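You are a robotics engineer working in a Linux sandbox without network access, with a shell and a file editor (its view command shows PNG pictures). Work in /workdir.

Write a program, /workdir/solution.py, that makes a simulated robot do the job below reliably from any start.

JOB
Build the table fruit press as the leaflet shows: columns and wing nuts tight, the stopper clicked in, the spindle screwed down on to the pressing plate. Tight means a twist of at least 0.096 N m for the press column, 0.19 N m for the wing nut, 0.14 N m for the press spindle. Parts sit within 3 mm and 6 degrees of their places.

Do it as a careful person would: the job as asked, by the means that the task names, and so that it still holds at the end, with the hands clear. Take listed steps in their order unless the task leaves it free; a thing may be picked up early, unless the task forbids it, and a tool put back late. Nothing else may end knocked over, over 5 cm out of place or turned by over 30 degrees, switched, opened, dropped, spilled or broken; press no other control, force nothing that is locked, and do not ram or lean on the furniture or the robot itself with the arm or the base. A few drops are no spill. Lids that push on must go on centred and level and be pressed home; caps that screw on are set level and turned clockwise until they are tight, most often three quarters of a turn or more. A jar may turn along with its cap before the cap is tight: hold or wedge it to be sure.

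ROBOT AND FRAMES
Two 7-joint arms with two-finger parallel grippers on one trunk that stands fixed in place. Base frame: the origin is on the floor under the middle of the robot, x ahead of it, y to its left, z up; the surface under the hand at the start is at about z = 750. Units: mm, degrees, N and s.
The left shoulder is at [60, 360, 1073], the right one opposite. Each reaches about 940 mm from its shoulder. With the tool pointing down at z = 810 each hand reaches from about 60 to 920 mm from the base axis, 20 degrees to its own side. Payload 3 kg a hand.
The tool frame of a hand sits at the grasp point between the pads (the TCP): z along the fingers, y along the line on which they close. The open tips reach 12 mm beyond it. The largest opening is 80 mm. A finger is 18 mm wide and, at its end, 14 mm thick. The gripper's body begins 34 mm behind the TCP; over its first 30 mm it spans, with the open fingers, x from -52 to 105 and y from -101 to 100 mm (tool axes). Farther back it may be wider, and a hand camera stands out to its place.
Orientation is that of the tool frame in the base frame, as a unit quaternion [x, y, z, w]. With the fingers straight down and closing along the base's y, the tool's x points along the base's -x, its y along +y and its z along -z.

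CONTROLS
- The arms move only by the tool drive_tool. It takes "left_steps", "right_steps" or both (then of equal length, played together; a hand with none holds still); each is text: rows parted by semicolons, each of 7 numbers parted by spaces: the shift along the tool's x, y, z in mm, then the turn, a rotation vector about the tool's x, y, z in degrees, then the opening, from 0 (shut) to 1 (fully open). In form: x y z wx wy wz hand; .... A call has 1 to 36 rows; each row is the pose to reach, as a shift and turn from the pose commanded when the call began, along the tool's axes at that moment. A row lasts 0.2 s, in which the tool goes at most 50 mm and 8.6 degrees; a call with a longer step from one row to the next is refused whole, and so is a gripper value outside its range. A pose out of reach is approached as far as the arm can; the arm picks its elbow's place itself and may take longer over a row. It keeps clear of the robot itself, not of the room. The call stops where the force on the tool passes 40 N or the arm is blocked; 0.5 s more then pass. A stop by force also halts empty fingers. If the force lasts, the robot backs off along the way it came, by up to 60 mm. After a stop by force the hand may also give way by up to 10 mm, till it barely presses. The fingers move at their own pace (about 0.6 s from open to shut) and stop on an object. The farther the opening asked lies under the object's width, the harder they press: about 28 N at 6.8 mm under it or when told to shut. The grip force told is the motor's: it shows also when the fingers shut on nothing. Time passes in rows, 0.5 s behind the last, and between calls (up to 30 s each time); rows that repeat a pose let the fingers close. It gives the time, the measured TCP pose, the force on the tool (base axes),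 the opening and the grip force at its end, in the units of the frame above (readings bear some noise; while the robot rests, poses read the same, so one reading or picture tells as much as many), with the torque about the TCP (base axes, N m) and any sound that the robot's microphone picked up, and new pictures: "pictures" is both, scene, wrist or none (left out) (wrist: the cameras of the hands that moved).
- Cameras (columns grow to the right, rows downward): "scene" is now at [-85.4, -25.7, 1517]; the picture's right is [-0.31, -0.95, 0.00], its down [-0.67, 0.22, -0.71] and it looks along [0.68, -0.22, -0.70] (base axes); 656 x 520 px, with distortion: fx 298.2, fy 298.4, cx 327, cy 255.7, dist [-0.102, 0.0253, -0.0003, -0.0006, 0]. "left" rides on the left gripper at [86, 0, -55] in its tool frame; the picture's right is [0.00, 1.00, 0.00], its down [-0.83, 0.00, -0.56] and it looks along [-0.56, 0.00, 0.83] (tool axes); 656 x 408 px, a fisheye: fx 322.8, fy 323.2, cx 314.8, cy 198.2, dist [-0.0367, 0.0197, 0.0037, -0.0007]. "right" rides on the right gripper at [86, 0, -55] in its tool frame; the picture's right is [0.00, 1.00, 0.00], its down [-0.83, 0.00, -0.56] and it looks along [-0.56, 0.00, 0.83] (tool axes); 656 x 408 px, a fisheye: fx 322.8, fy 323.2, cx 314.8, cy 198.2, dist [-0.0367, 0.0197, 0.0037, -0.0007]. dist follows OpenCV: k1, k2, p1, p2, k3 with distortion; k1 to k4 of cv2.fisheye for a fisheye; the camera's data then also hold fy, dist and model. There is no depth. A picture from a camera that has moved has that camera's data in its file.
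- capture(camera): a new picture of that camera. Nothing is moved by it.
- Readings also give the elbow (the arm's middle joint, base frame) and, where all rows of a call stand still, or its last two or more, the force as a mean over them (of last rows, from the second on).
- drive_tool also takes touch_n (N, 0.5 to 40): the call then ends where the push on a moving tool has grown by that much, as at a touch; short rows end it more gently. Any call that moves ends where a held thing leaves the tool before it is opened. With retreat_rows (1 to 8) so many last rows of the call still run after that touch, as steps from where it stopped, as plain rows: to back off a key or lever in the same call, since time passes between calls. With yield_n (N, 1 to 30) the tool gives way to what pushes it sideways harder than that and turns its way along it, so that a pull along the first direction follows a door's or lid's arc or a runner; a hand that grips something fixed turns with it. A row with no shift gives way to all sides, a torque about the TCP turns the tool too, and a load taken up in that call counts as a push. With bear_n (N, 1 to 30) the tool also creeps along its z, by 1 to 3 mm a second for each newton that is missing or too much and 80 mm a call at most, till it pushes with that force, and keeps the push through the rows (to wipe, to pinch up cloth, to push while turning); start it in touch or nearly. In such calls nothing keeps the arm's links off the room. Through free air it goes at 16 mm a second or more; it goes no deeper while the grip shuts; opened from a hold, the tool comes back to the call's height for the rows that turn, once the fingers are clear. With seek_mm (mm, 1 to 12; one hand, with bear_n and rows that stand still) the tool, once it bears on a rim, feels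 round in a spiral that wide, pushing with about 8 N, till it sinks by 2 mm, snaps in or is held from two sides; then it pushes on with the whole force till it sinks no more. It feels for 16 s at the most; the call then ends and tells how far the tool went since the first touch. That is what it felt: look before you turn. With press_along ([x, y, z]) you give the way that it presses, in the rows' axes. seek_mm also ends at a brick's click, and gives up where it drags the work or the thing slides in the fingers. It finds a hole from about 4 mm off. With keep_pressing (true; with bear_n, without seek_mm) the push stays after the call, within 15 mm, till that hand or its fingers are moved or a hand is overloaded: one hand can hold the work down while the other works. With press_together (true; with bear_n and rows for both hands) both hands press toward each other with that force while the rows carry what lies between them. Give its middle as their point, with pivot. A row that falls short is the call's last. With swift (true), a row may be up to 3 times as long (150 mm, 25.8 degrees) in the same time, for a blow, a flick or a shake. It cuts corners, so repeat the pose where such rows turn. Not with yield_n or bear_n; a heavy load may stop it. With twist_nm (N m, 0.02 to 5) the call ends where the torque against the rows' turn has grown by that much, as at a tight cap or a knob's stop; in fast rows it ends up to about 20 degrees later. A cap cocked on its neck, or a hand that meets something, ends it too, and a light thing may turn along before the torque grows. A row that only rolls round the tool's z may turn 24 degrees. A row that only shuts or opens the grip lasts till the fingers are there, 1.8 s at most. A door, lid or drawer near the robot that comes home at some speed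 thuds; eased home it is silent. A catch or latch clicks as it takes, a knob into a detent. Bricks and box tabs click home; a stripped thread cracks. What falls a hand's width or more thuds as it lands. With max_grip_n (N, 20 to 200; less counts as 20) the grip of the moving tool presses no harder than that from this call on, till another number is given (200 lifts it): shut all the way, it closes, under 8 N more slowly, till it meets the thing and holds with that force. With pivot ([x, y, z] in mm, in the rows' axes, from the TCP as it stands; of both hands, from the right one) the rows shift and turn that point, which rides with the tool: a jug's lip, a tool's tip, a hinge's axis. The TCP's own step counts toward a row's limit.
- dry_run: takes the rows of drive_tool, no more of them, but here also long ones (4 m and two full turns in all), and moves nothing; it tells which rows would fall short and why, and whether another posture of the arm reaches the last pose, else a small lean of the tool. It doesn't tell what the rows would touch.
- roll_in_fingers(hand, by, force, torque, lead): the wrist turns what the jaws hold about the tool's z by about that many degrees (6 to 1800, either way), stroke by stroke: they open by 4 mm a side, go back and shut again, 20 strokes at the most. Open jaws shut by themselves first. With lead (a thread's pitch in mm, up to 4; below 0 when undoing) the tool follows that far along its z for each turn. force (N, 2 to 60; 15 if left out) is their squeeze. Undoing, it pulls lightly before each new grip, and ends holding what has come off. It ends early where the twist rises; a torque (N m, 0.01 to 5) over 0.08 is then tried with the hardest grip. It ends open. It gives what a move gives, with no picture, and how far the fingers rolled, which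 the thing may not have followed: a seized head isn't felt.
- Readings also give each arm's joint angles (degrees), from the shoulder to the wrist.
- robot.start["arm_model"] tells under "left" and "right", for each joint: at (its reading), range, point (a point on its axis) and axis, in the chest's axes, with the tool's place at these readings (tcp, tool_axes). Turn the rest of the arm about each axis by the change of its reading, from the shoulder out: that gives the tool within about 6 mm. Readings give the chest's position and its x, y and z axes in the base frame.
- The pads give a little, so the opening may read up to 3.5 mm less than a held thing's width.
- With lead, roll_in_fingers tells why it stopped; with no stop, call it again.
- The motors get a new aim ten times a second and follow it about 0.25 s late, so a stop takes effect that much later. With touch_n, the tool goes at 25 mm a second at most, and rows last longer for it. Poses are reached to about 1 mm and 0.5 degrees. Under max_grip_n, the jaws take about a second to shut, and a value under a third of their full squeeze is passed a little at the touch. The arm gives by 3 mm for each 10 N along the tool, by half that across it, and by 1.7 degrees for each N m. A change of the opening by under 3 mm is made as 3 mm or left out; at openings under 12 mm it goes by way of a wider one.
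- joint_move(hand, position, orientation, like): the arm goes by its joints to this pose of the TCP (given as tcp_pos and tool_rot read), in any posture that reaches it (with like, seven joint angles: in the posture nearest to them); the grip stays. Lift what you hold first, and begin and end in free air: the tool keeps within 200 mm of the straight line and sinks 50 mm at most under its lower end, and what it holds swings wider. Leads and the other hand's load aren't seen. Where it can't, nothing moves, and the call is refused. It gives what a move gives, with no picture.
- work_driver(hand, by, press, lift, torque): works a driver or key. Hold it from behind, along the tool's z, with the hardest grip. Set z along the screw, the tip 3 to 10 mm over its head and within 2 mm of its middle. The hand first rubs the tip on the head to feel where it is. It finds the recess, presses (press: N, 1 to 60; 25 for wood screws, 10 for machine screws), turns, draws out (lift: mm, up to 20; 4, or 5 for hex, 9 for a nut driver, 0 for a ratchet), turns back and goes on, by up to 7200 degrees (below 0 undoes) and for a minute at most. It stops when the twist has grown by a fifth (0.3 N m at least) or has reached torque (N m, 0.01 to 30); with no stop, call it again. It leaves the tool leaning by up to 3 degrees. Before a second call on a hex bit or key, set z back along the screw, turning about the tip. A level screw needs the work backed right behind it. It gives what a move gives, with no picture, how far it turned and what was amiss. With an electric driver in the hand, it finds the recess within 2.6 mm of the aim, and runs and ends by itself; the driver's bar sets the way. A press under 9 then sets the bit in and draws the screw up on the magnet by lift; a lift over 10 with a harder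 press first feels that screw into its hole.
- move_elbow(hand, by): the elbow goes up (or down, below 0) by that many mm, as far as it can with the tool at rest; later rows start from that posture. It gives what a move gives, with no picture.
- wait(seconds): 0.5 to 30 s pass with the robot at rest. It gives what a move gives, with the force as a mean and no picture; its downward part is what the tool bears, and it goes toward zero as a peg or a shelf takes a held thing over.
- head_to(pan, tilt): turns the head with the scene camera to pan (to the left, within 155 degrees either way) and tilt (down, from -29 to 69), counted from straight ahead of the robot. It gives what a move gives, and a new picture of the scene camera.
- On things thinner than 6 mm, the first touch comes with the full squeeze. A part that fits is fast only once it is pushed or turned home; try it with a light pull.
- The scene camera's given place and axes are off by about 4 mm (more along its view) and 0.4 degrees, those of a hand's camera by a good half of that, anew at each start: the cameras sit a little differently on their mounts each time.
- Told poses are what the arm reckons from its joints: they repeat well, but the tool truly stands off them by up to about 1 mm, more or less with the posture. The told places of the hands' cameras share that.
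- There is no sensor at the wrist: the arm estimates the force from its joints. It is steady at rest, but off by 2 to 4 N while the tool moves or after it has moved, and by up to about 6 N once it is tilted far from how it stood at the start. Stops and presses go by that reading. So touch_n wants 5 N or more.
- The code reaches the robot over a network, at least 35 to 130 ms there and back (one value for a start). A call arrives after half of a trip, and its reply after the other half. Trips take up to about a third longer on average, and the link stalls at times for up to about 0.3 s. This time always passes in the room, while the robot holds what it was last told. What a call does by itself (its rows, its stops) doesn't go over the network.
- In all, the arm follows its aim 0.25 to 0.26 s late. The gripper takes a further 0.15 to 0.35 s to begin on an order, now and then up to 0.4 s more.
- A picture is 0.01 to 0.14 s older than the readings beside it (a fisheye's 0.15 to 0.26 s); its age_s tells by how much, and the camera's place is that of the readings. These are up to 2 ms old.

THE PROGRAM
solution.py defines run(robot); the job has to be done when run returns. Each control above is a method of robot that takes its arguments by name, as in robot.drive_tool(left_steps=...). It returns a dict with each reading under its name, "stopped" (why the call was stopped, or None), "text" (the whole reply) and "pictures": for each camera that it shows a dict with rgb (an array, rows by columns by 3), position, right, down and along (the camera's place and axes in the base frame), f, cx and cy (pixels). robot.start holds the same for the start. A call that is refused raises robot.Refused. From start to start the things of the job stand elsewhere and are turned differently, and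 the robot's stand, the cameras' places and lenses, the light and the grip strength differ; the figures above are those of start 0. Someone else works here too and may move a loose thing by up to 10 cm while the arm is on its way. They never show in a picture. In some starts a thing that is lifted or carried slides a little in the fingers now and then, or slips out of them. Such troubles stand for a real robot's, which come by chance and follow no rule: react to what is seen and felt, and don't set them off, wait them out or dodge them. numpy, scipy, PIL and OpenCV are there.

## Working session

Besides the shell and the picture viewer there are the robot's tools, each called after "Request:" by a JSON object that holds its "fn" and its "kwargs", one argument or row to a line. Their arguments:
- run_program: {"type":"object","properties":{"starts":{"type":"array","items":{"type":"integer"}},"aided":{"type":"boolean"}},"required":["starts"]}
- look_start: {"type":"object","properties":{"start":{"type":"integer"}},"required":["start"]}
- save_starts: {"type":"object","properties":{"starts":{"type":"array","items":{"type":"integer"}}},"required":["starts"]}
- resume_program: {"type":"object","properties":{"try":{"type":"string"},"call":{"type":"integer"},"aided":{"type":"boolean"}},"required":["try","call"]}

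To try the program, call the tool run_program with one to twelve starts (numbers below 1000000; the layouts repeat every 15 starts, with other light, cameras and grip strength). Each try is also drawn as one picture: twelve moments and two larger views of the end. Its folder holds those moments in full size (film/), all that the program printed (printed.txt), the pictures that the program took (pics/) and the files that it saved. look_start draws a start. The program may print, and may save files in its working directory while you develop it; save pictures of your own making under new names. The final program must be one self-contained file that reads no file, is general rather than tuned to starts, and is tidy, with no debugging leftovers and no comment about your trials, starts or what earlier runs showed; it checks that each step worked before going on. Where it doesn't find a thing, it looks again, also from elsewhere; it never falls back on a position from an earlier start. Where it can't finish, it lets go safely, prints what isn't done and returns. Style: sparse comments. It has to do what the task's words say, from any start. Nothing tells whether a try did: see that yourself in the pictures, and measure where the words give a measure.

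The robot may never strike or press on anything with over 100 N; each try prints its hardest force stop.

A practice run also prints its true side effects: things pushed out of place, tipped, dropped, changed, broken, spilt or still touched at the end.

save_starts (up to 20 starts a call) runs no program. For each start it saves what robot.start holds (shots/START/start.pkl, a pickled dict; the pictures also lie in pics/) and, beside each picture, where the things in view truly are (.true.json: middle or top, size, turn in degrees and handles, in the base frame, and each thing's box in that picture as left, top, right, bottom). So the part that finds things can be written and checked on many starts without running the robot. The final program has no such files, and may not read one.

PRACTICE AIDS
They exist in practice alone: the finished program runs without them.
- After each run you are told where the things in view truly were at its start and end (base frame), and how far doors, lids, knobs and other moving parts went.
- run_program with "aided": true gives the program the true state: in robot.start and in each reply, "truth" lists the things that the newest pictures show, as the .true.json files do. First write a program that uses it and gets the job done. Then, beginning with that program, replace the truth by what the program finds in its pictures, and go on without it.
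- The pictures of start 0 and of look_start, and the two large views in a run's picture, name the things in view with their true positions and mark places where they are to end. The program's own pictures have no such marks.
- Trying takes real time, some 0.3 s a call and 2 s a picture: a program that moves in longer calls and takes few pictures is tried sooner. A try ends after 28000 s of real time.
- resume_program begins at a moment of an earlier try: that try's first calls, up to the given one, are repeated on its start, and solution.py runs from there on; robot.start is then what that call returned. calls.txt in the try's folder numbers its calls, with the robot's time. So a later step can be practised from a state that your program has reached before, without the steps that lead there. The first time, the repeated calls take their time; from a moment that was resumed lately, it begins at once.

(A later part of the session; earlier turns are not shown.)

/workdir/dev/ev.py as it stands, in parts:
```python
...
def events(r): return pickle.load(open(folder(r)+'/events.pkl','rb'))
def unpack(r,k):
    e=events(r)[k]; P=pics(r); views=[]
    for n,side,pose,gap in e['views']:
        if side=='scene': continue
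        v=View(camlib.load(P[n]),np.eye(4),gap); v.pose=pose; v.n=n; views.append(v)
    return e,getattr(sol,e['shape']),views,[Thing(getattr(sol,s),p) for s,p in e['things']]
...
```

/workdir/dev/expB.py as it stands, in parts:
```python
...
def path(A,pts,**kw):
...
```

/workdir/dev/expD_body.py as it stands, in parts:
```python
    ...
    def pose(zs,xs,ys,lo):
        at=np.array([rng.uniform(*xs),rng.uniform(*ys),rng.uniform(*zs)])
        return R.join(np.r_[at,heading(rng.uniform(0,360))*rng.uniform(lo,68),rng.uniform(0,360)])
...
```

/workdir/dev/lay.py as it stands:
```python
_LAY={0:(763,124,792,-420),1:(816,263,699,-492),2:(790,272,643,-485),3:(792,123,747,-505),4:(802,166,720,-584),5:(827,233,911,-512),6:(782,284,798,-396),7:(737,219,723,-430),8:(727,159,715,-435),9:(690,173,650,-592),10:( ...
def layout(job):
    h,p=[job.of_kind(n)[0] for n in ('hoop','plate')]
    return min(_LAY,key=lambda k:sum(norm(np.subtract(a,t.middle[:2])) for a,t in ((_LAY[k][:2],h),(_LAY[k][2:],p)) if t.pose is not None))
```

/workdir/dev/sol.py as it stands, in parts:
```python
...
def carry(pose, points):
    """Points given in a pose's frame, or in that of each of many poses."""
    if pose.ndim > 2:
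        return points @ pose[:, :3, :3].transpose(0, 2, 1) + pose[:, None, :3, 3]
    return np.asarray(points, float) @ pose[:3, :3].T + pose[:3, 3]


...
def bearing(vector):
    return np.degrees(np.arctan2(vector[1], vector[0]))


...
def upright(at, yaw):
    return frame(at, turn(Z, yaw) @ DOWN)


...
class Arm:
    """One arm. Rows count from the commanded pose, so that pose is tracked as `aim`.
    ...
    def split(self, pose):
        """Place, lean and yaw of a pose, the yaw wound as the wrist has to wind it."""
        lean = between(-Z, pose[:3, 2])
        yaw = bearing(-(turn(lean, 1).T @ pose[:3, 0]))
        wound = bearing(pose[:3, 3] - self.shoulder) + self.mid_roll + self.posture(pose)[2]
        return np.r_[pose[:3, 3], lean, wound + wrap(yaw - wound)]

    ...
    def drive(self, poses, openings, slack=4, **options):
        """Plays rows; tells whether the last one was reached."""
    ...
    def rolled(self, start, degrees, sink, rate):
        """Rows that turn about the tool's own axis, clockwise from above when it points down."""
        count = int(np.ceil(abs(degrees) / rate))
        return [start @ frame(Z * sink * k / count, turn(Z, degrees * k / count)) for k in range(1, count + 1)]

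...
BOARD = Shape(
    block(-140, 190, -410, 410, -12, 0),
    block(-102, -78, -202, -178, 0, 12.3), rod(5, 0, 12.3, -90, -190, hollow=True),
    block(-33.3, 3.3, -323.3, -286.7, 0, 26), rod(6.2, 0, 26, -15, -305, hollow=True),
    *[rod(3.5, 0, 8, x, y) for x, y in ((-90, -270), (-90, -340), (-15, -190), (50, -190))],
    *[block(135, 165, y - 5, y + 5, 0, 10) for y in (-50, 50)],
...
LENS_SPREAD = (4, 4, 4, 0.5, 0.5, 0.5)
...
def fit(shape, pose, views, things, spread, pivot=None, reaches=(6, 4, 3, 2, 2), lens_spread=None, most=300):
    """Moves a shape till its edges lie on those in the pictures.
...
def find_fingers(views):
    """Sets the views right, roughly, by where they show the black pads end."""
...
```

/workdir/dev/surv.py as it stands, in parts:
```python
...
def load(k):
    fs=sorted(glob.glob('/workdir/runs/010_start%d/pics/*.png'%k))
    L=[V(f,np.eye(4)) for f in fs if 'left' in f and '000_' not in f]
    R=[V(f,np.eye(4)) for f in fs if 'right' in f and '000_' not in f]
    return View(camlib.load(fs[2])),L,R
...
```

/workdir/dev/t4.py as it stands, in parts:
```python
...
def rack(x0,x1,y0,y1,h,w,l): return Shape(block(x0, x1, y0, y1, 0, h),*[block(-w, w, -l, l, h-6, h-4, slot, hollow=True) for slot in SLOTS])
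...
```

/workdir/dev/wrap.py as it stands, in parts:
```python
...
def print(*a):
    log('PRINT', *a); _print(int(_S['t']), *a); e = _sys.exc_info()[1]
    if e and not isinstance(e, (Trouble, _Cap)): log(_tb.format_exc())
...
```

```bash
cd /workdir; ls dev; cat mk.sh build.sh; cat dev/t22.py | head -60; python3 - <<'E'
import pickle,glob
s=pickle.load(open(sorted(glob.glob('/workdir/shots/*/start.pkl'))[0],'rb'))
print(s.keys()); m=s['arm_model']['right']; print(m['range'], m['point'][0], m['axis'][6])
E
```

```text
cal.pkl
calib_try.py
camlib.py
dimfit.py
dl.py
ed.py
ev.py
expB.py
expC_body.py
expD_body.py
lay.py
lg.sh
lib0.py
mock.py
scrA.py
sol.py
src_ctx4
surv.py
t1.py
t10.py
t11.py
t12.py
t13.py
t14.py
t15.py
t16.py
t17.py
t18.py
t19.py
t2.py
t20.py
t21.py
t22.py
t23.py
t24.py
t25.py
t26.py
t27.py
t28.py
t29.py
t3.py
t30.py
t31.py
t32.py
t33.py
t4.py
t5.py
t6.py
t7.py
t8.py
t9.py
tw.py
verb.py
world1.pkl
world11.pkl
world12.pkl
world13.pkl
world2.pkl
world3.pkl
world5.pkl
world6.pkl
world7.pkl
world9.pkl
wrap.py
#!/bin/sh
# usage: mk.sh [script]  -> solution.py with the dev wrapper
cd /workdir; sh build.sh; cat dev/sol.py dev/wrap.py dev/lay.py $1 > solution.py; python3 -c "import solution"; rm -f log.txt
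#!/bin/sh
cd /workdir; cat src/[0-9]*.py > dev/sol.py
"""replays take_stock with the pictures of a run: python3 t22.py RUN K"""
from mock import *
import ev, resource, os
if os.environ.get("V"): import verb
class Replay(Mock):
    def __init__(s,run,k):
        Mock.__init__(s,k,world=pickle.load(open('/workdir/dev/world1.pkl','rb'))); s.files=list(ev.pics(run).values()); s.T=s.T[:5]; s.hit=lambda *a:0
    def capture(s,camera):
        f=s.files.pop(0); assert camera in f,(camera,f); return dict(pictures={camera:camlib.load(f)})
if __name__=='__main__':
    run=sys.argv[1]; k=int(run.split('start')[1])%15
    print('base',rss()); m=Replay(run,k); j=Job(m)
    _loc=sol.locate
    def loc(kind,*a):
        t=time.time(); r=_loc(kind,*a); print(kind.name,'%.2f'%r[0],None if r[1] is None else (r[1][:3,3],round(tilt(r[1]))),'%.1fs'%(time.time()-t),rss()); return r
    sol.locate=loc
    Job.find=lambda s,p:print("   -> find")
    t=time.time(); j.take_stock(); print('cpu',time.time()-t,rss())
    if len(sys.argv)>2:
        pickle.dump([(None,t.pose) for t in (j.base,j.board,j.fixed[3],j.fixed[4],j.leaflet)]+[(p.kind.name,p.pose) for p in j.parts if p.pose is not None],open('world%d.pkl'%k,'wb'))
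dict_keys(['stopped', 'text', 'time', 'left_tcp_pos', 'left_tool_rot', 'left_ft_force', 'left_ft_torque', 'left_finger_gap', 'left_gripper_force', 'left_joint angles', 'left_elbow', 'right_tcp_pos', 'right_tool_rot', 'right_ft_force', 'right_ft_torque', 'right_finger_gap', 'right_gripper_force', 'right_joint angles', 'right_elbow', 'chest position', 'chest axes', 'head pan, tilt', 'pictures', 'arm_model'])
[[-164.0, 164.0], [-99.0, 99.0], [-164.0, 164.0], [6.0, 174.0], [-164.0, 164.0], [-33.0, 179.0], [-209.0, 119.0]] [60.0, -360.0, 0.0] [0.0015, -0.0002, -1.0]
```

```bash
cd /workdir; sh build.sh; cat > dev/expT.py <<'E'

def run(robot):
    f = open('log.txt', 'w', buffering=1)
    st = robot.start
    class R:
        Refused = robot.Refused
        start = dict(st, arm_model={'right': dict(point=[[60, -360, 0]], axis=[[0, 0, -1]] * 7, range=[[-209, 119]] * 7)}, **{'chest position': [0, 0, 1073]})
        last = None
        def drive_tool(s, **k):
            R.last = robot.drive_tool(**k); return R.last
    a = Arm(R(), 'right'); a.opening = 0
    a.aim = upright(a.pose[:3, 3], a.split(a.pose)[6])
    f.write(st['text'][:900] + '\n')
    Yw = lambda: a.split(a.pose)[6]
    def say(tag):
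        r = R.last
        f.write('%6.1f %-22s Y%.1f z%.1f g%.1f grip%.0f T%.3f F%s %s\n' % (r['time'], tag, Yw(), a.pose[2, 3], a.gap, r['right_gripper_force'], a.twist, np.round(r['right_ft_force']), (r['stopped'] or '')[:60]))
    def roll(deg, rate, tag, sink=0, op=0, rest=0, **o):
        p = a.rolled(a.aim, deg, sink, rate); p += p[-1:] * rest
        ok = a.drive(p, [op] * len(p), 9, **o); say(tag); return ok
    def goto(y, op=0, sink=0):
        d = a.split(a.aim)[6] - y
        if abs(d) > 1: roll(d, 23.5, 'goto', sink, op, swift=True)
    def fingers(op):
        a.drive([a.aim] * 2, [op] * 2, 99); say('fingers')
    goto(-69, 0, 0.5); fingers(25); goto(200, 25); fingers(0)
    for thr, rate in ((.12, 15), (.16, 15), (.2, 15), (.25, 15), (.12, 8), (.16, 8), (.2, 23.5), (.25, 23.5)):
        roll(260 if rate > 10 else 200, rate, 'LOOSE %.2f/%d' % (thr, rate), 0.3, twist_nm=thr)
        goto(200, 0, -0.3)
    for k in range(3):
        goto(-69, 0, 0.95); fingers(25); goto(200, 25); fingers(0)
    roll(260, 15, 'tighten .45', 0.4, twist_nm=0.45); fingers(25); goto(200, 25); fingers(0)
    for k in range(3): roll(7, 2.5, 'slow', twist_nm=0.8)
    fingers(25); fingers(0)
    for thr, rate in ((.12, 15), (.16, 15), (.2, 15), (.25, 15), (.3, 15), (.16, 5), (.2, 5), (.25, 5)):
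        if Yw() < 10: fingers(25); goto(200, 25); fingers(0)
        roll(75, rate, 'TIGHT %.2f/%d' % (thr, rate), twist_nm=thr)
        fingers(25); fingers(0)
    fingers(25); goto(200, 25); fingers(0)
    for k in range(12):
        roll(7, 2.5, 'slow', twist_nm=0.8); roll(14, 7, 'mid', twist_nm=0.8)
    fingers(25); goto(200, 25)
    for k in range(12):
        roll(21, 7, 'open', op=25)
    f.write(R.last['text'])
E
cat dev/sol.py dev/expT.py > solution.py; python3 -c "import solution"
```

```text
(no output)
```

Request:
{"fn": "resume_program", "kwargs": {
  "try": "016_start44",
  "call": 153
}}

```text
start 44: the program ran to its end; ended at 430 s after 106 calls; force stops 0; side effects: none; picture: runs/017_start44/film.png
truly, at the start (base frame, mm): basket slat middle [602.0, 212.0, 808.0], turned 0.0 degrees; basket slat middle [602.0, 166.0, 808.0], turned 0.0 degrees; basket slat middle [602.0, 120.0, 808.0], turned 0.0 degrees; basket slat middle [602.0, 74.0, 808.0], turned 0.0 degrees; basket slat middle [602.0, 28.0, 808.0], turned 0.0 degrees; basket slat middle [658.0, 212.0, 808.0], turned 0.0 degrees; basket slat middle [658.0, 166.0, 808.0], turned 0.0 degrees; basket slat middle [658.0, 120.0, 808.0], turned 0.0 degrees; basket slat middle [658.0, 74.0, 808.0], turned 0.0 degrees; basket slat middle [658.0, 28.0, 808.0], turned 0.0 degrees; basket hoop middle [829.0, 198.0, 771.0], turned 163.0 degrees; pressing plate middle [809.0, -532.0, 811.0], turned 23.0 degrees; cross bar middle [830.0, -160.0, 783.0], turned -90.0 degrees; drain stopper middle [731.0, -387.0, 770.0], turned -3.0 degrees; press column middle [665.0, -350.0, 825.0], turned -90.0 degrees; press column middle [730.0, -350.0, 825.0], turned -90.0 degrees
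truly, at the end (base frame, mm): basket slat middle [602.0, 212.0, 808.0], turned 0.0 degrees; basket slat middle [602.0, 166.0, 808.0], turned 0.0 degrees; basket slat middle [602.0, 120.0, 808.0], turned 0.0 degrees; basket slat middle [602.0, 74.0, 808.0], turned 0.0 degrees; basket slat middle [602.0, 28.0, 808.0], turned 0.0 degrees; basket slat middle [658.0, 212.0, 808.0], turned 0.0 degrees; basket slat middle [658.0, 166.0, 808.0], turned 0.0 degrees; basket slat middle [658.0, 120.0, 808.0], turned 0.0 degrees; basket slat middle [658.0, 74.0, 808.0], turned 0.0 degrees; basket slat middle [658.0, 28.0, 808.0], turned 0.0 degrees; basket hoop middle [829.0, 198.0, 771.0], turned 163.0 degrees; pressing plate middle [809.0, -532.0, 811.0], turned 23.0 degrees; cross bar middle [830.0, -160.0, 783.0], turned -90.0 degrees; drain stopper middle [609.0, -159.0, 799.0], turned 20.0 degrees; press column middle [680.0, -55.0, 862.0], turned -60.0 degrees; press column middle [590.0, -499.0, 825.0], turned -105.0 degrees
```

```bash
cd /workdir; cat runs/017_start44/log.txt | cut -c1-150
```

```text
time: 237.4
left_tcp_pos: [381.0, 540.9, 1099.5]
left_tool_rot: [0.001, 1.0, -0.002, -0.002]
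left_ft_force: [0.4, 1.2, 0.0]
left_ft_torque: [-0.06, 0.14, 0.13]
left_finger_gap: 80.0
left_gripper_force: 0.2
left_joint angles: [23.2, -47.5, -43.6, 144.5, -31.4, 76.4, -1.3]
left_elbow: [-95.1, 487.9, 1330.2]
right_tcp_pos: [680.7, -53.8, 899.0]
right_tool_rot: [-0.61, 0.793, 0.001, 0.0]
right_ft_force: [0.3, 0.3, -3.3]
right_ft_torque: [0.09, -0.15, 0.14]
right_finger_gap: 15.2
right_gripper_force: 41.3
right_joint angles: [20.3, 36.2, 7.0, 92.5, -5.1, 51.6, -46.0]
right_elbow: [293.0, -262.9, 1280.0]
right joints allow a turn about the tool's z of: [190.0, -180.0]
chest position: [-0.0, -0.1, 1073.0]
chest axes: [[1.0, 0.0, 0.0], [0.0, 1.0, 0.0], [0.0, 0.0, 1.0]]
head pan, tilt: [-4.0, 42.4]
stopped in row 5 (right hand): the force on the tool changed by as much as was asked; the commanded
 239.6 goto                   Y-69.2 z898.2 g15.2 grip41 T0.090 F[-4. -5. -1.] 
 241.4 fingers                Y-69.2 z898.3 g25.3 grip0 T0.100 F[-1. -1.  0.] 
 244.4 goto                   Y200.3 z898.9 g25.3 grip0 T0.100 F[0. 0. 0.] 
 245.8 fingers                Y200.0 z898.5 g15.2 grip41 T-0.010 F[ 1. -2.  0.] 
 246.9 LOOSE 0.12/15          Y183.0 z898.5 g15.2 grip42 T0.060 F[ 1. -1.  1.] stopped in row 3 (right hand): the torque grew by the amount
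 247.7 goto                   Y199.9 z898.5 g15.2 grip41 T0.180 F[ 1. -0. -1.] 
 251.9 LOOSE 0.16/15          Y-60.3 z897.5 g15.2 grip41 T0.200 F[-4. -1.  1.] 
 254.9 goto                   Y200.0 z898.5 g15.2 grip41 T0.080 F[-0.  0.  0.] 
 259.9 LOOSE 0.20/15          Y-60.5 z897.4 g15.2 grip41 T0.040 F[-3. -0.  0.] 
 262.9 goto                   Y200.0 z898.5 g15.2 grip41 T0.110 F[1. 0. 1.] 
 267.2 LOOSE 0.25/15          Y-60.4 z897.8 g15.2 grip41 T0.080 F[-4.  0.  0.] 
 270.2 goto                   Y199.7 z898.7 g15.2 grip41 T0.100 F[-1.  2.  1.] 
 276.2 LOOSE 0.12/8           Y-0.1 z897.9 g15.2 grip41 T0.060 F[-4. -0.  1.] 
 278.6 goto                   Y200.0 z898.5 g15.2 grip41 T0.140 F[0. 1. 1.] 
 284.2 LOOSE 0.16/8           Y-0.5 z897.8 g15.2 grip41 T0.120 F[-3.  0.  0.] 
 286.6 goto                   Y199.9 z898.3 g15.2 grip41 T0.030 F[ 0.  1. -0.] 
 290.8 LOOSE 0.20/23          Y-60.5 z897.5 g15.2 grip42 T-0.080 F[-3.  1.  0.] 
 293.8 goto                   Y199.8 z898.6 g15.2 grip41 T-0.010 F[-1.  0.  1.] 
 298.4 LOOSE 0.25/23          Y-60.7 z897.6 g15.2 grip40 T0.070 F[-5.  0.  0.] 
 301.4 goto                   Y199.9 z898.5 g15.2 grip41 T0.030 F[-0. -0.  0.] 
 304.4 goto                   Y-69.5 z897.5 g15.2 grip42 T0.020 F[-2.  2.  0.] 
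 305.8 fingers                Y-69.0 z897.6 g25.3 grip0 T0.140 F[0. 0. 1.] 
 308.8 goto                   Y200.4 z897.5 g25.3 grip0 T0.010 F[-1. -0.  0.] 
 310.2 fingers                Y199.6 z897.7 g15.2 grip41 T-0.040 F[0. 1. 0.] 
 313.2 goto                   Y-69.6 z897.0 g15.2 grip41 T0.120 F[-2. -0.  1.] 
 314.6 fingers                Y-69.4 z897.4 g25.3 grip0 T0.090 F[-0. -1.  1.] 
 317.6 goto                   Y200.0 z897.0 g25.3 grip0 T0.170 F[-0. -0.  0.] 
 319.0 fingers                Y199.9 z897.2 g15.2 grip41 T0.040 F[ 0.  0. -0.] 
 322.0 goto                   Y-69.3 z896.1 g15.2 grip41 T0.010 F[-4.  2.  2.] 
 323.6 fingers                Y-69.5 z896.1 g25.3 grip0 T0.040 F[0. 0. 1.] 
 326.6 goto                   Y200.1 z896.0 g25.3 grip0 T0.130 F[0. 0. 1.] 
 328.0 fingers                Y199.9 z896.1 g15.2 grip41 T0.160 F[-0.  1. -0.] 
 332.6 tighten .45            Y-60.0 z895.9 g15.4 grip41 T0.300 F[-2. -2.  1.] 
 334.0 fingers                Y-60.0 z895.8 g25.3 grip0 T0.150 F[1. 1. 0.] 
 337.2 goto                   Y199.9 z895.3 g25.3 grip0 T0.070 F[-1.  1. -0.] 
 338.6 fingers                Y199.8 z895.2 g15.2 grip41 T0.040 F[-0. -0. -1.] 
 339.8 slow                   Y193.3 z895.2 g15.2 grip41 T0.200 F[-1. -0.  1.] 
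 341.0 slow                   Y186.2 z895.2 g15.4 grip41 T0.290 F[-0.  0.  1.] 
 342.2 slow                   Y178.9 z895.2 g15.4 grip41 T0.240 F[0. 1. 1.] 
 343.6 fingers                Y178.9 z895.2 g25.3 grip0 T0.110 F[0. 2. 1.] 
 344.8 fingers                Y178.9 z895.2 g15.4 grip41 T0.120 F[0. 2. 1.] 
 345.7 TIGHT 0.12/15          Y176.2 z895.2 g15.2 grip41 T0.120 F[ 1. -0.  1.] stopped in row 2 (right hand): the torque grew by the amount
 347.1 fingers                Y176.2 z895.2 g25.3 grip0 T0.170 F[ 1. -0.  0.] 
 348.4 fingers                Y176.2 z895.2 g15.2 grip41 T0.170 F[ 1. -0.  0.] 
 349.5 TIGHT 0.16/15          Y161.5 z895.2 g15.2 grip41 T0.210 F[ 1. -1.  0.] stopped in row 3 (right hand): the torque grew by the amount
 350.9 fingers                Y161.0 z895.2 g25.3 grip0 T0.060 F[0. 1. 1.] 
 352.3 fingers                Y161.0 z895.3 g15.2 grip41 T0.070 F[0. 1. 1.] 
 353.1 TIGHT 0.20/15          Y160.7 z895.3 g15.4 grip41 T0.210 F[-2. -1.  1.] stopped in row 2 (right hand): the torque grew by the amount
 354.5 fingers                Y160.1 z895.3 g25.3 grip0 T0.080 F[-2.  0.  0.] 
 355.9 fingers                Y160.1 z895.3 g15.2 grip40 T0.100 F[-2.  0.  1.] 
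 357.6 TIGHT 0.25/15          Y131.1 z895.3 g15.2 grip40 T0.190 F[0. 0. 0.] stopped in row 4 (right hand): the torque grew by the amount
 358.8 fingers                Y130.6 z895.3 g25.3 grip0 T0.100 F[-0.  0.  0.] 
 360.2 fingers                Y130.6 z895.3 g15.2 grip41 T0.110 F[-0.  0.  0.] 
 362.6 TIGHT 0.30/15          Y69.5 z895.3 g15.4 grip41 T0.260 F[-2. -0.  0.] stopped in row 5 (right hand): the torque grew by the amount
 364.0 fingers                Y69.5 z895.4 g25.3 grip0 T0.080 F[-1.  0. -0.] 
 365.4 fingers                Y69.5 z895.1 g15.2 grip41 T0.060 F[-1.  0. -0.] 
 366.3 TIGHT 0.16/5           Y69.0 z895.1 g15.2 grip41 T0.170 F[-2.  0.  1.] stopped in row 2 (right hand): the torque grew by the amount
 367.7 fingers                Y69.0 z895.1 g25.3 grip0 T0.200 F[-1.  0.  1.] 
 369.1 fingers                Y69.0 z895.1 g15.2 grip41 T0.190 F[-2.  0.  1.] 
 373.4 TIGHT 0.20/5           Y13.0 z895.1 g15.2 grip41 T-0.020 F[0. 0. 1.] stopped in row 13 (right hand): the torque grew by the amoun
 374.6 fingers                Y13.0 z895.1 g25.3 grip0 T0.030 F[ 0. -0.  0.] 
 376.0 fingers                Y13.1 z895.1 g15.2 grip41 T0.050 F[ 0. -0.  0.] 
 377.0 TIGHT 0.25/5           Y11.4 z895.1 g15.2 grip41 T0.050 F[-1.  0.  1.] stopped in row 2 (right hand): the torque grew by the amount
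 378.4 fingers                Y10.9 z895.1 g25.3 grip0 T-0.010 F[-0.  0.  1.] 
 379.8 fingers                Y10.9 z895.1 g15.2 grip41 T0.000 F[-0.  0.  1.] 
 381.0 fingers                Y10.9 z895.1 g25.3 grip0 T-0.010 F[-0.  0.  1.] 
 383.4 goto                   Y200.0 z894.8 g25.3 grip0 T0.090 F[0. 1. 1.] 
 384.8 fingers                Y199.6 z895.5 g15.2 grip41 T0.160 F[ 0. -1.  0.] 
 386.0 slow                   Y193.1 z895.5 g15.2 grip41 T0.430 F[-0.  0. -1.] 
 386.9 mid                    Y178.6 z895.5 g15.4 grip41 T0.250 F[ 1.  1. -1.] 
 388.1 slow                   Y171.7 z895.5 g15.4 grip40 T0.160 F[-0. -0. -0.] 
 389.1 mid                    Y158.2 z895.5 g15.4 grip41 T0.320 F[ 1.  0. -0.] 
 390.3 slow                   Y150.7 z895.4 g15.4 grip42 T0.200 F[-1.  0.  0.] 
 391.3 mid                    Y136.7 z895.5 g15.2 grip41 T0.100 F[ 0.  2. -0.] 
 392.5 slow                   Y130.2 z895.4 g15.2 grip41 T0.500 F[-1.  1. -1.] 
 393.5 mid                    Y115.8 z895.4 g15.4 grip41 T0.080 F[-1.  1.  1.] 
 394.7 slow                   Y108.6 z895.4 g15.2 grip41 T0.090 F[-1.  0. -0.] 
 395.7 mid                    Y94.9 z895.4 g15.4 grip41 T0.250 F[0. 0. 0.] 
 397.0 slow                   Y87.7 z895.4 g15.4 grip41 T0.210 F[ 0. -0.  1.] 
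 398.0 mid                    Y74.0 z895.3 g15.2 grip41 T0.260 F[-1. -0.  0.] 
 399.2 slow                   Y67.0 z895.3 g15.4 grip41 T0.270 F[ 0.  1. -0.] 
 400.3 mid                    Y53.0 z895.3 g15.4 grip41 T0.050 F[-1.  0. -1.] 
 401.5 slow                   Y45.6 z895.3 g15.2 grip41 T0.160 F[0. 0. 1.] 
 402.6 mid                    Y32.0 z895.3 g15.4 grip41 T0.310 F[-1.  0.  1.] 
 403.8 slow                   Y25.1 z895.3 g15.4 grip41 T0.170 F[-0. -0.  0.] 
 404.8 mid                    Y11.3 z895.3 g15.2 grip40 T0.410 F[-1. -0.  1.] 
 406.0 slow                   Y3.7 z895.3 g15.4 grip41 T0.370 F[-1.  0. -1.] 
 407.0 mid                    Y-10.4 z895.3 g15.2 grip41 T0.060 F[0. 0. 1.] 
 408.2 slow                   Y-16.9 z895.3 g15.2 grip41 T0.360 F[-0.  1.  1.] 
 409.2 mid                    Y-31.1 z895.3 g15.4 grip41 T0.220 F[-0.  1.  0.] 
 410.4 slow                   Y-38.3 z895.4 g15.4 grip41 T0.140 F[ 1. -0.  0.] 
 411.4 mid                    Y-52.0 z895.4 g15.4 grip40 T0.440 F[2. 3. 0.] 
 412.8 fingers                Y-52.5 z895.3 g25.3 grip0 T0.210 F[-0.  1.  0.] 
 415.5 goto                   Y200.1 z895.3 g25.3 grip0 T0.160 F[-1. -0.  2.] 
 416.7 open                   Y178.6 z894.8 g25.3 grip0 T0.100 F[-0. -0. -0.] 
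 417.9 open                   Y157.5 z894.5 g25.3 grip0 T0.190 F[-0. -1.  0.] 
 419.1 open                   Y136.7 z894.6 g25.3 grip0 T0.080 F[-1. -0. -0.] 
 420.5 open                   Y115.4 z895.4 g25.3 grip0 T0.080 F[-0. -0. -0.] 
 421.7 open                   Y94.5 z894.8 g25.3 grip0 T0.030 F[-0. -1. -0.] 
 422.8 open                   Y73.5 z894.9 g25.3 grip0 T0.170 F[-0.  0. -1.] 
 424.0 open                   Y52.8 z894.8 g25.3 grip0 T0.040 F[ 0.  0. -0.] 
 425.2 open                   Y31.7 z895.1 g25.3 grip0 T0.110 F[ 0. -0. -0.] 
 426.5 open                   Y10.6 z895.0 g25.3 grip0 T0.060 F[ 0. -0.  1.] 
 427.8 open                   Y-10.3 z895.0 g25.3 grip0 T0.100 F[-2. -1.  0.] 
 428.9 open                   Y-31.7 z895.3 g25.3 grip0 T0.130 F[ 0. -0.  2.] 
 430.1 open                   Y-52.5 z895.1 g25.3 grip0 T0.150 F[-1.  0.  0.] 
time: 430.1
left_tcp_pos: [380.9, 540.9, 1099.5]
left_tool_rot: [0.001, 1.0, -0.002, -0.002]
left_ft_force: [0.5, -0.3, -1.6]
left_ft_torque: [0.04, 0.13, -0.07]
left_finger_gap: 80.0
left_gripper_force: 0.0
left_joint angles: [22.8, -47.3, -43.4, 144.5, -31.2, 76.2, -1.6]
left_elbow: [-94.9, 486.0, 1330.9]
right_tcp_pos: [680.9, -54.8, 895.1]
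right_tool_rot: [0.442, 0.897, 0.001, -0.002]
right_ft_force: [-0.7, 0.1, 0.4]
right_ft_torque: [0.07, 0.05, 0.15]
right_finger_gap: 25.3
right_gripper_force: 0.1
right_joint angles: [35.6, 36.8, -11.3, 92.5, 9.0, 51.5, 73.3]
right_elbow: [276.2, -224.8, 1277.1]
right joints allow a turn about the tool's z of: [60.0, -310.0]
chest position: [-0.0, -0.2, 1073.0]
chest axes: [[1.0, 0.0, 0.0], [0.0, 1.0, 0.0001], [0.0, -0.0001, 1.0]]
head pan, tilt: [-4.0, 42.4]
```

```bash
cd /workdir
cat > dev/t34.py <<'E'
"""board fit variants"""
from ev import *
import sys
def err(p,C): 
    e=carry(p,np.array([[0,0,0],[-50,370,0],[0,-350,0.]]))-(C+np.array([[0,0,0],[-50,370,0],[0,-350,0.]]))
    return 'c(%4.1f %4.1f) yaw %5.2f rack(%4.1f %4.1f)'%(e[0,0],e[0,1],bearing(p[:3,0]),e[1,0],e[1,1])
for d in sorted(glob.glob('/workdir/runs/'+sys.argv[1])):
    r=os.path.basename(d); E=events(r); ks=[k for k,e in enumerate(E) if e['tag']=='fit:take_stock' and e['shape']=='BOARD']
    e,shape,rights,things=unpack(r,ks[0]); e2,_,lefts,things2=unpack(r,ks[1])
    C=np.round((e['p1'][:3,3]-[30,40,0])/50)*50+[30,40,0]; C[2]=762
    b=e['p1']; out=[r[-2:],'base',err(e['p0'],C),'| R',err(b,C),'| L',err(e2['p1'],C)]
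    find_fingers(lefts)
    p=fit(BOARD,b,lefts,things2,(.5,.5,.5,.01,.01,.5),b,(6,4,3,2,2),LENS_SPREAD,800); out+=['| L.5',err(p,C)]
    p=fit(BOARD,p,rights+lefts,things2,(1.5,1.5,.01,.01,.01,1),p,(4,3,2,2),None,800); out+=['| all',err(p,C)]
    print(*out)
E
cd dev; python3 t34.py "016*"
```

```text
32 base c(-0.9  1.0) yaw  0.14 rack(-1.7  0.9) | R c(-1.4  1.3) yaw  0.17 rack(-2.5  1.2) | L c(-0.2 -0.3) yaw -0.06 rack( 0.1 -0.3) | L.5 c(-0.5 -0.4) yaw -0.10 rack( 0.2 -0.3) | all c(-0.5  0.5) yaw -0.08 rack( 0.1  0.6)
38 base c(-0.4  1.0) yaw  0.16 rack(-1.4  0.8) | R c(-0.7  1.5) yaw  0.10 rack(-1.3  1.4) | L c(-0.6 -0.4) yaw  0.02 rack(-0.7 -0.4) | L.5 c(-0.7 -0.4) yaw  0.01 rack(-0.7 -0.4) | all c(-0.5  0.3) yaw  0.03 rack(-0.7  0.3)
39 base c( 0.6  1.4) yaw  0.08 rack( 0.0  1.3) | R c( 0.3  1.4) yaw  0.15 rack(-0.7  1.3) | L c( 0.1 -0.0) yaw  0.02 rack( 0.0 -0.0) | L.5 c(-0.0 -0.0) yaw -0.01 rack( 0.1 -0.0) | all c( 0.4  1.0) yaw  0.08 rack(-0.1  0.9)
44 base c(-0.3  0.3) yaw  0.04 rack(-0.6  0.3) | R c(-0.6  0.6) yaw  0.05 rack(-0.9  0.5) | L c(-0.4 -0.3) yaw -0.01 rack(-0.3 -0.3) | L.5 c(-0.5 -0.3) yaw -0.03 rack(-0.3 -0.3) | all c(-0.4 -0.2) yaw -0.03 rack(-0.3 -0.2)
46 base c(-1.4  0.0) yaw  0.10 rack(-2.0 -0.1) | R c(-1.9 -0.1) yaw  0.08 rack(-2.5 -0.2) | L c(-1.1 -1.3) yaw -0.07 rack(-0.6 -1.2) | L.5 c(-1.3 -1.2) yaw -0.11 rack(-0.5 -1.1) | all c(-1.3 -1.0) yaw -0.10 rack(-0.7 -0.9)
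49 base c(-1.5  1.0) yaw  0.03 rack(-1.7  0.9) | R c(-1.9  1.5) yaw  0.10 rack(-2.6  1.4) | L c(-0.7 -0.4) yaw -0.03 rack(-0.6 -0.4) | L.5 c(-0.9 -0.4) yaw -0.05 rack(-0.5 -0.4) | all c(-1.2  0.9) yaw -0.08 rack(-0.7  1.0)
50 base c(-0.2  1.3) yaw  0.10 rack(-0.8  1.2) | R c(-0.9  1.9) yaw  0.06 rack(-1.3  1.8) | L c(-0.6 -0.2) yaw -0.01 rack(-0.6 -0.2) | L.5 c(-0.8 -0.2) yaw -0.04 rack(-0.5 -0.2) | all c(-0.7  1.6) yaw  0.01 rack(-0.7  1.6)
52 base c(-1.3  0.6) yaw  0.13 rack(-2.2  0.5) | R c(-1.5  0.9) yaw  0.10 rack(-2.2  0.8) | L c(-0.9 -1.0) yaw -0.06 rack(-0.5 -0.9) | L.5 c(-1.1 -1.0) yaw -0.09 rack(-0.5 -0.9) | all c(-1.1 -0.7) yaw -0.05 rack(-0.8 -0.6)
55 base c( 0.8  0.7) yaw  0.11 rack( 0.1  0.6) | R c( 0.4  1.2) yaw  0.14 rack(-0.5  1.1) | L c( 0.5  0.3) yaw  0.06 rack( 0.1  0.3) | L.5 c( 0.4  0.3) yaw  0.04 rack( 0.1  0.3) | all c( 0.5  0.8) yaw  0.09 rack(-0.1  0.7)
56 base c( 0.6  0.6) yaw  0.14 rack(-0.3  0.5) | R c( 0.2  0.8) yaw  0.10 rack(-0.5  0.7) | L c(-0.1  0.2) yaw  0.07 rack(-0.5  0.2) | L.5 c(-0.1  0.2) yaw  0.06 rack(-0.5  0.2) | all c( 0.1  0.4) yaw  0.10 rack(-0.6  0.3)
57 base c(-0.1  0.8) yaw  0.07 rack(-0.6  0.7) | R c(-0.5  1.1) yaw  0.22 rack(-2.0  0.9) | L c(-0.5 -0.6) yaw  0.01 rack(-0.6 -0.6) | L.5 c(-0.8 -0.6) yaw -0.04 rack(-0.5 -0.5) | all c(-0.3 -0.3) yaw  0.05 rack(-0.7 -0.4)
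58 base c(-1.2  0.9) yaw  0.06 rack(-1.6  0.8) | R c(-2.0  1.0) yaw  0.17 rack(-3.1  0.9) | L c(-1.5 -0.4) yaw -0.02 rack(-1.4 -0.4) | L.5 c(-1.7 -0.4) yaw -0.07 rack(-1.3 -0.4) | all c(-1.7  0.8) yaw  0.03 rack(-1.9  0.8)
```

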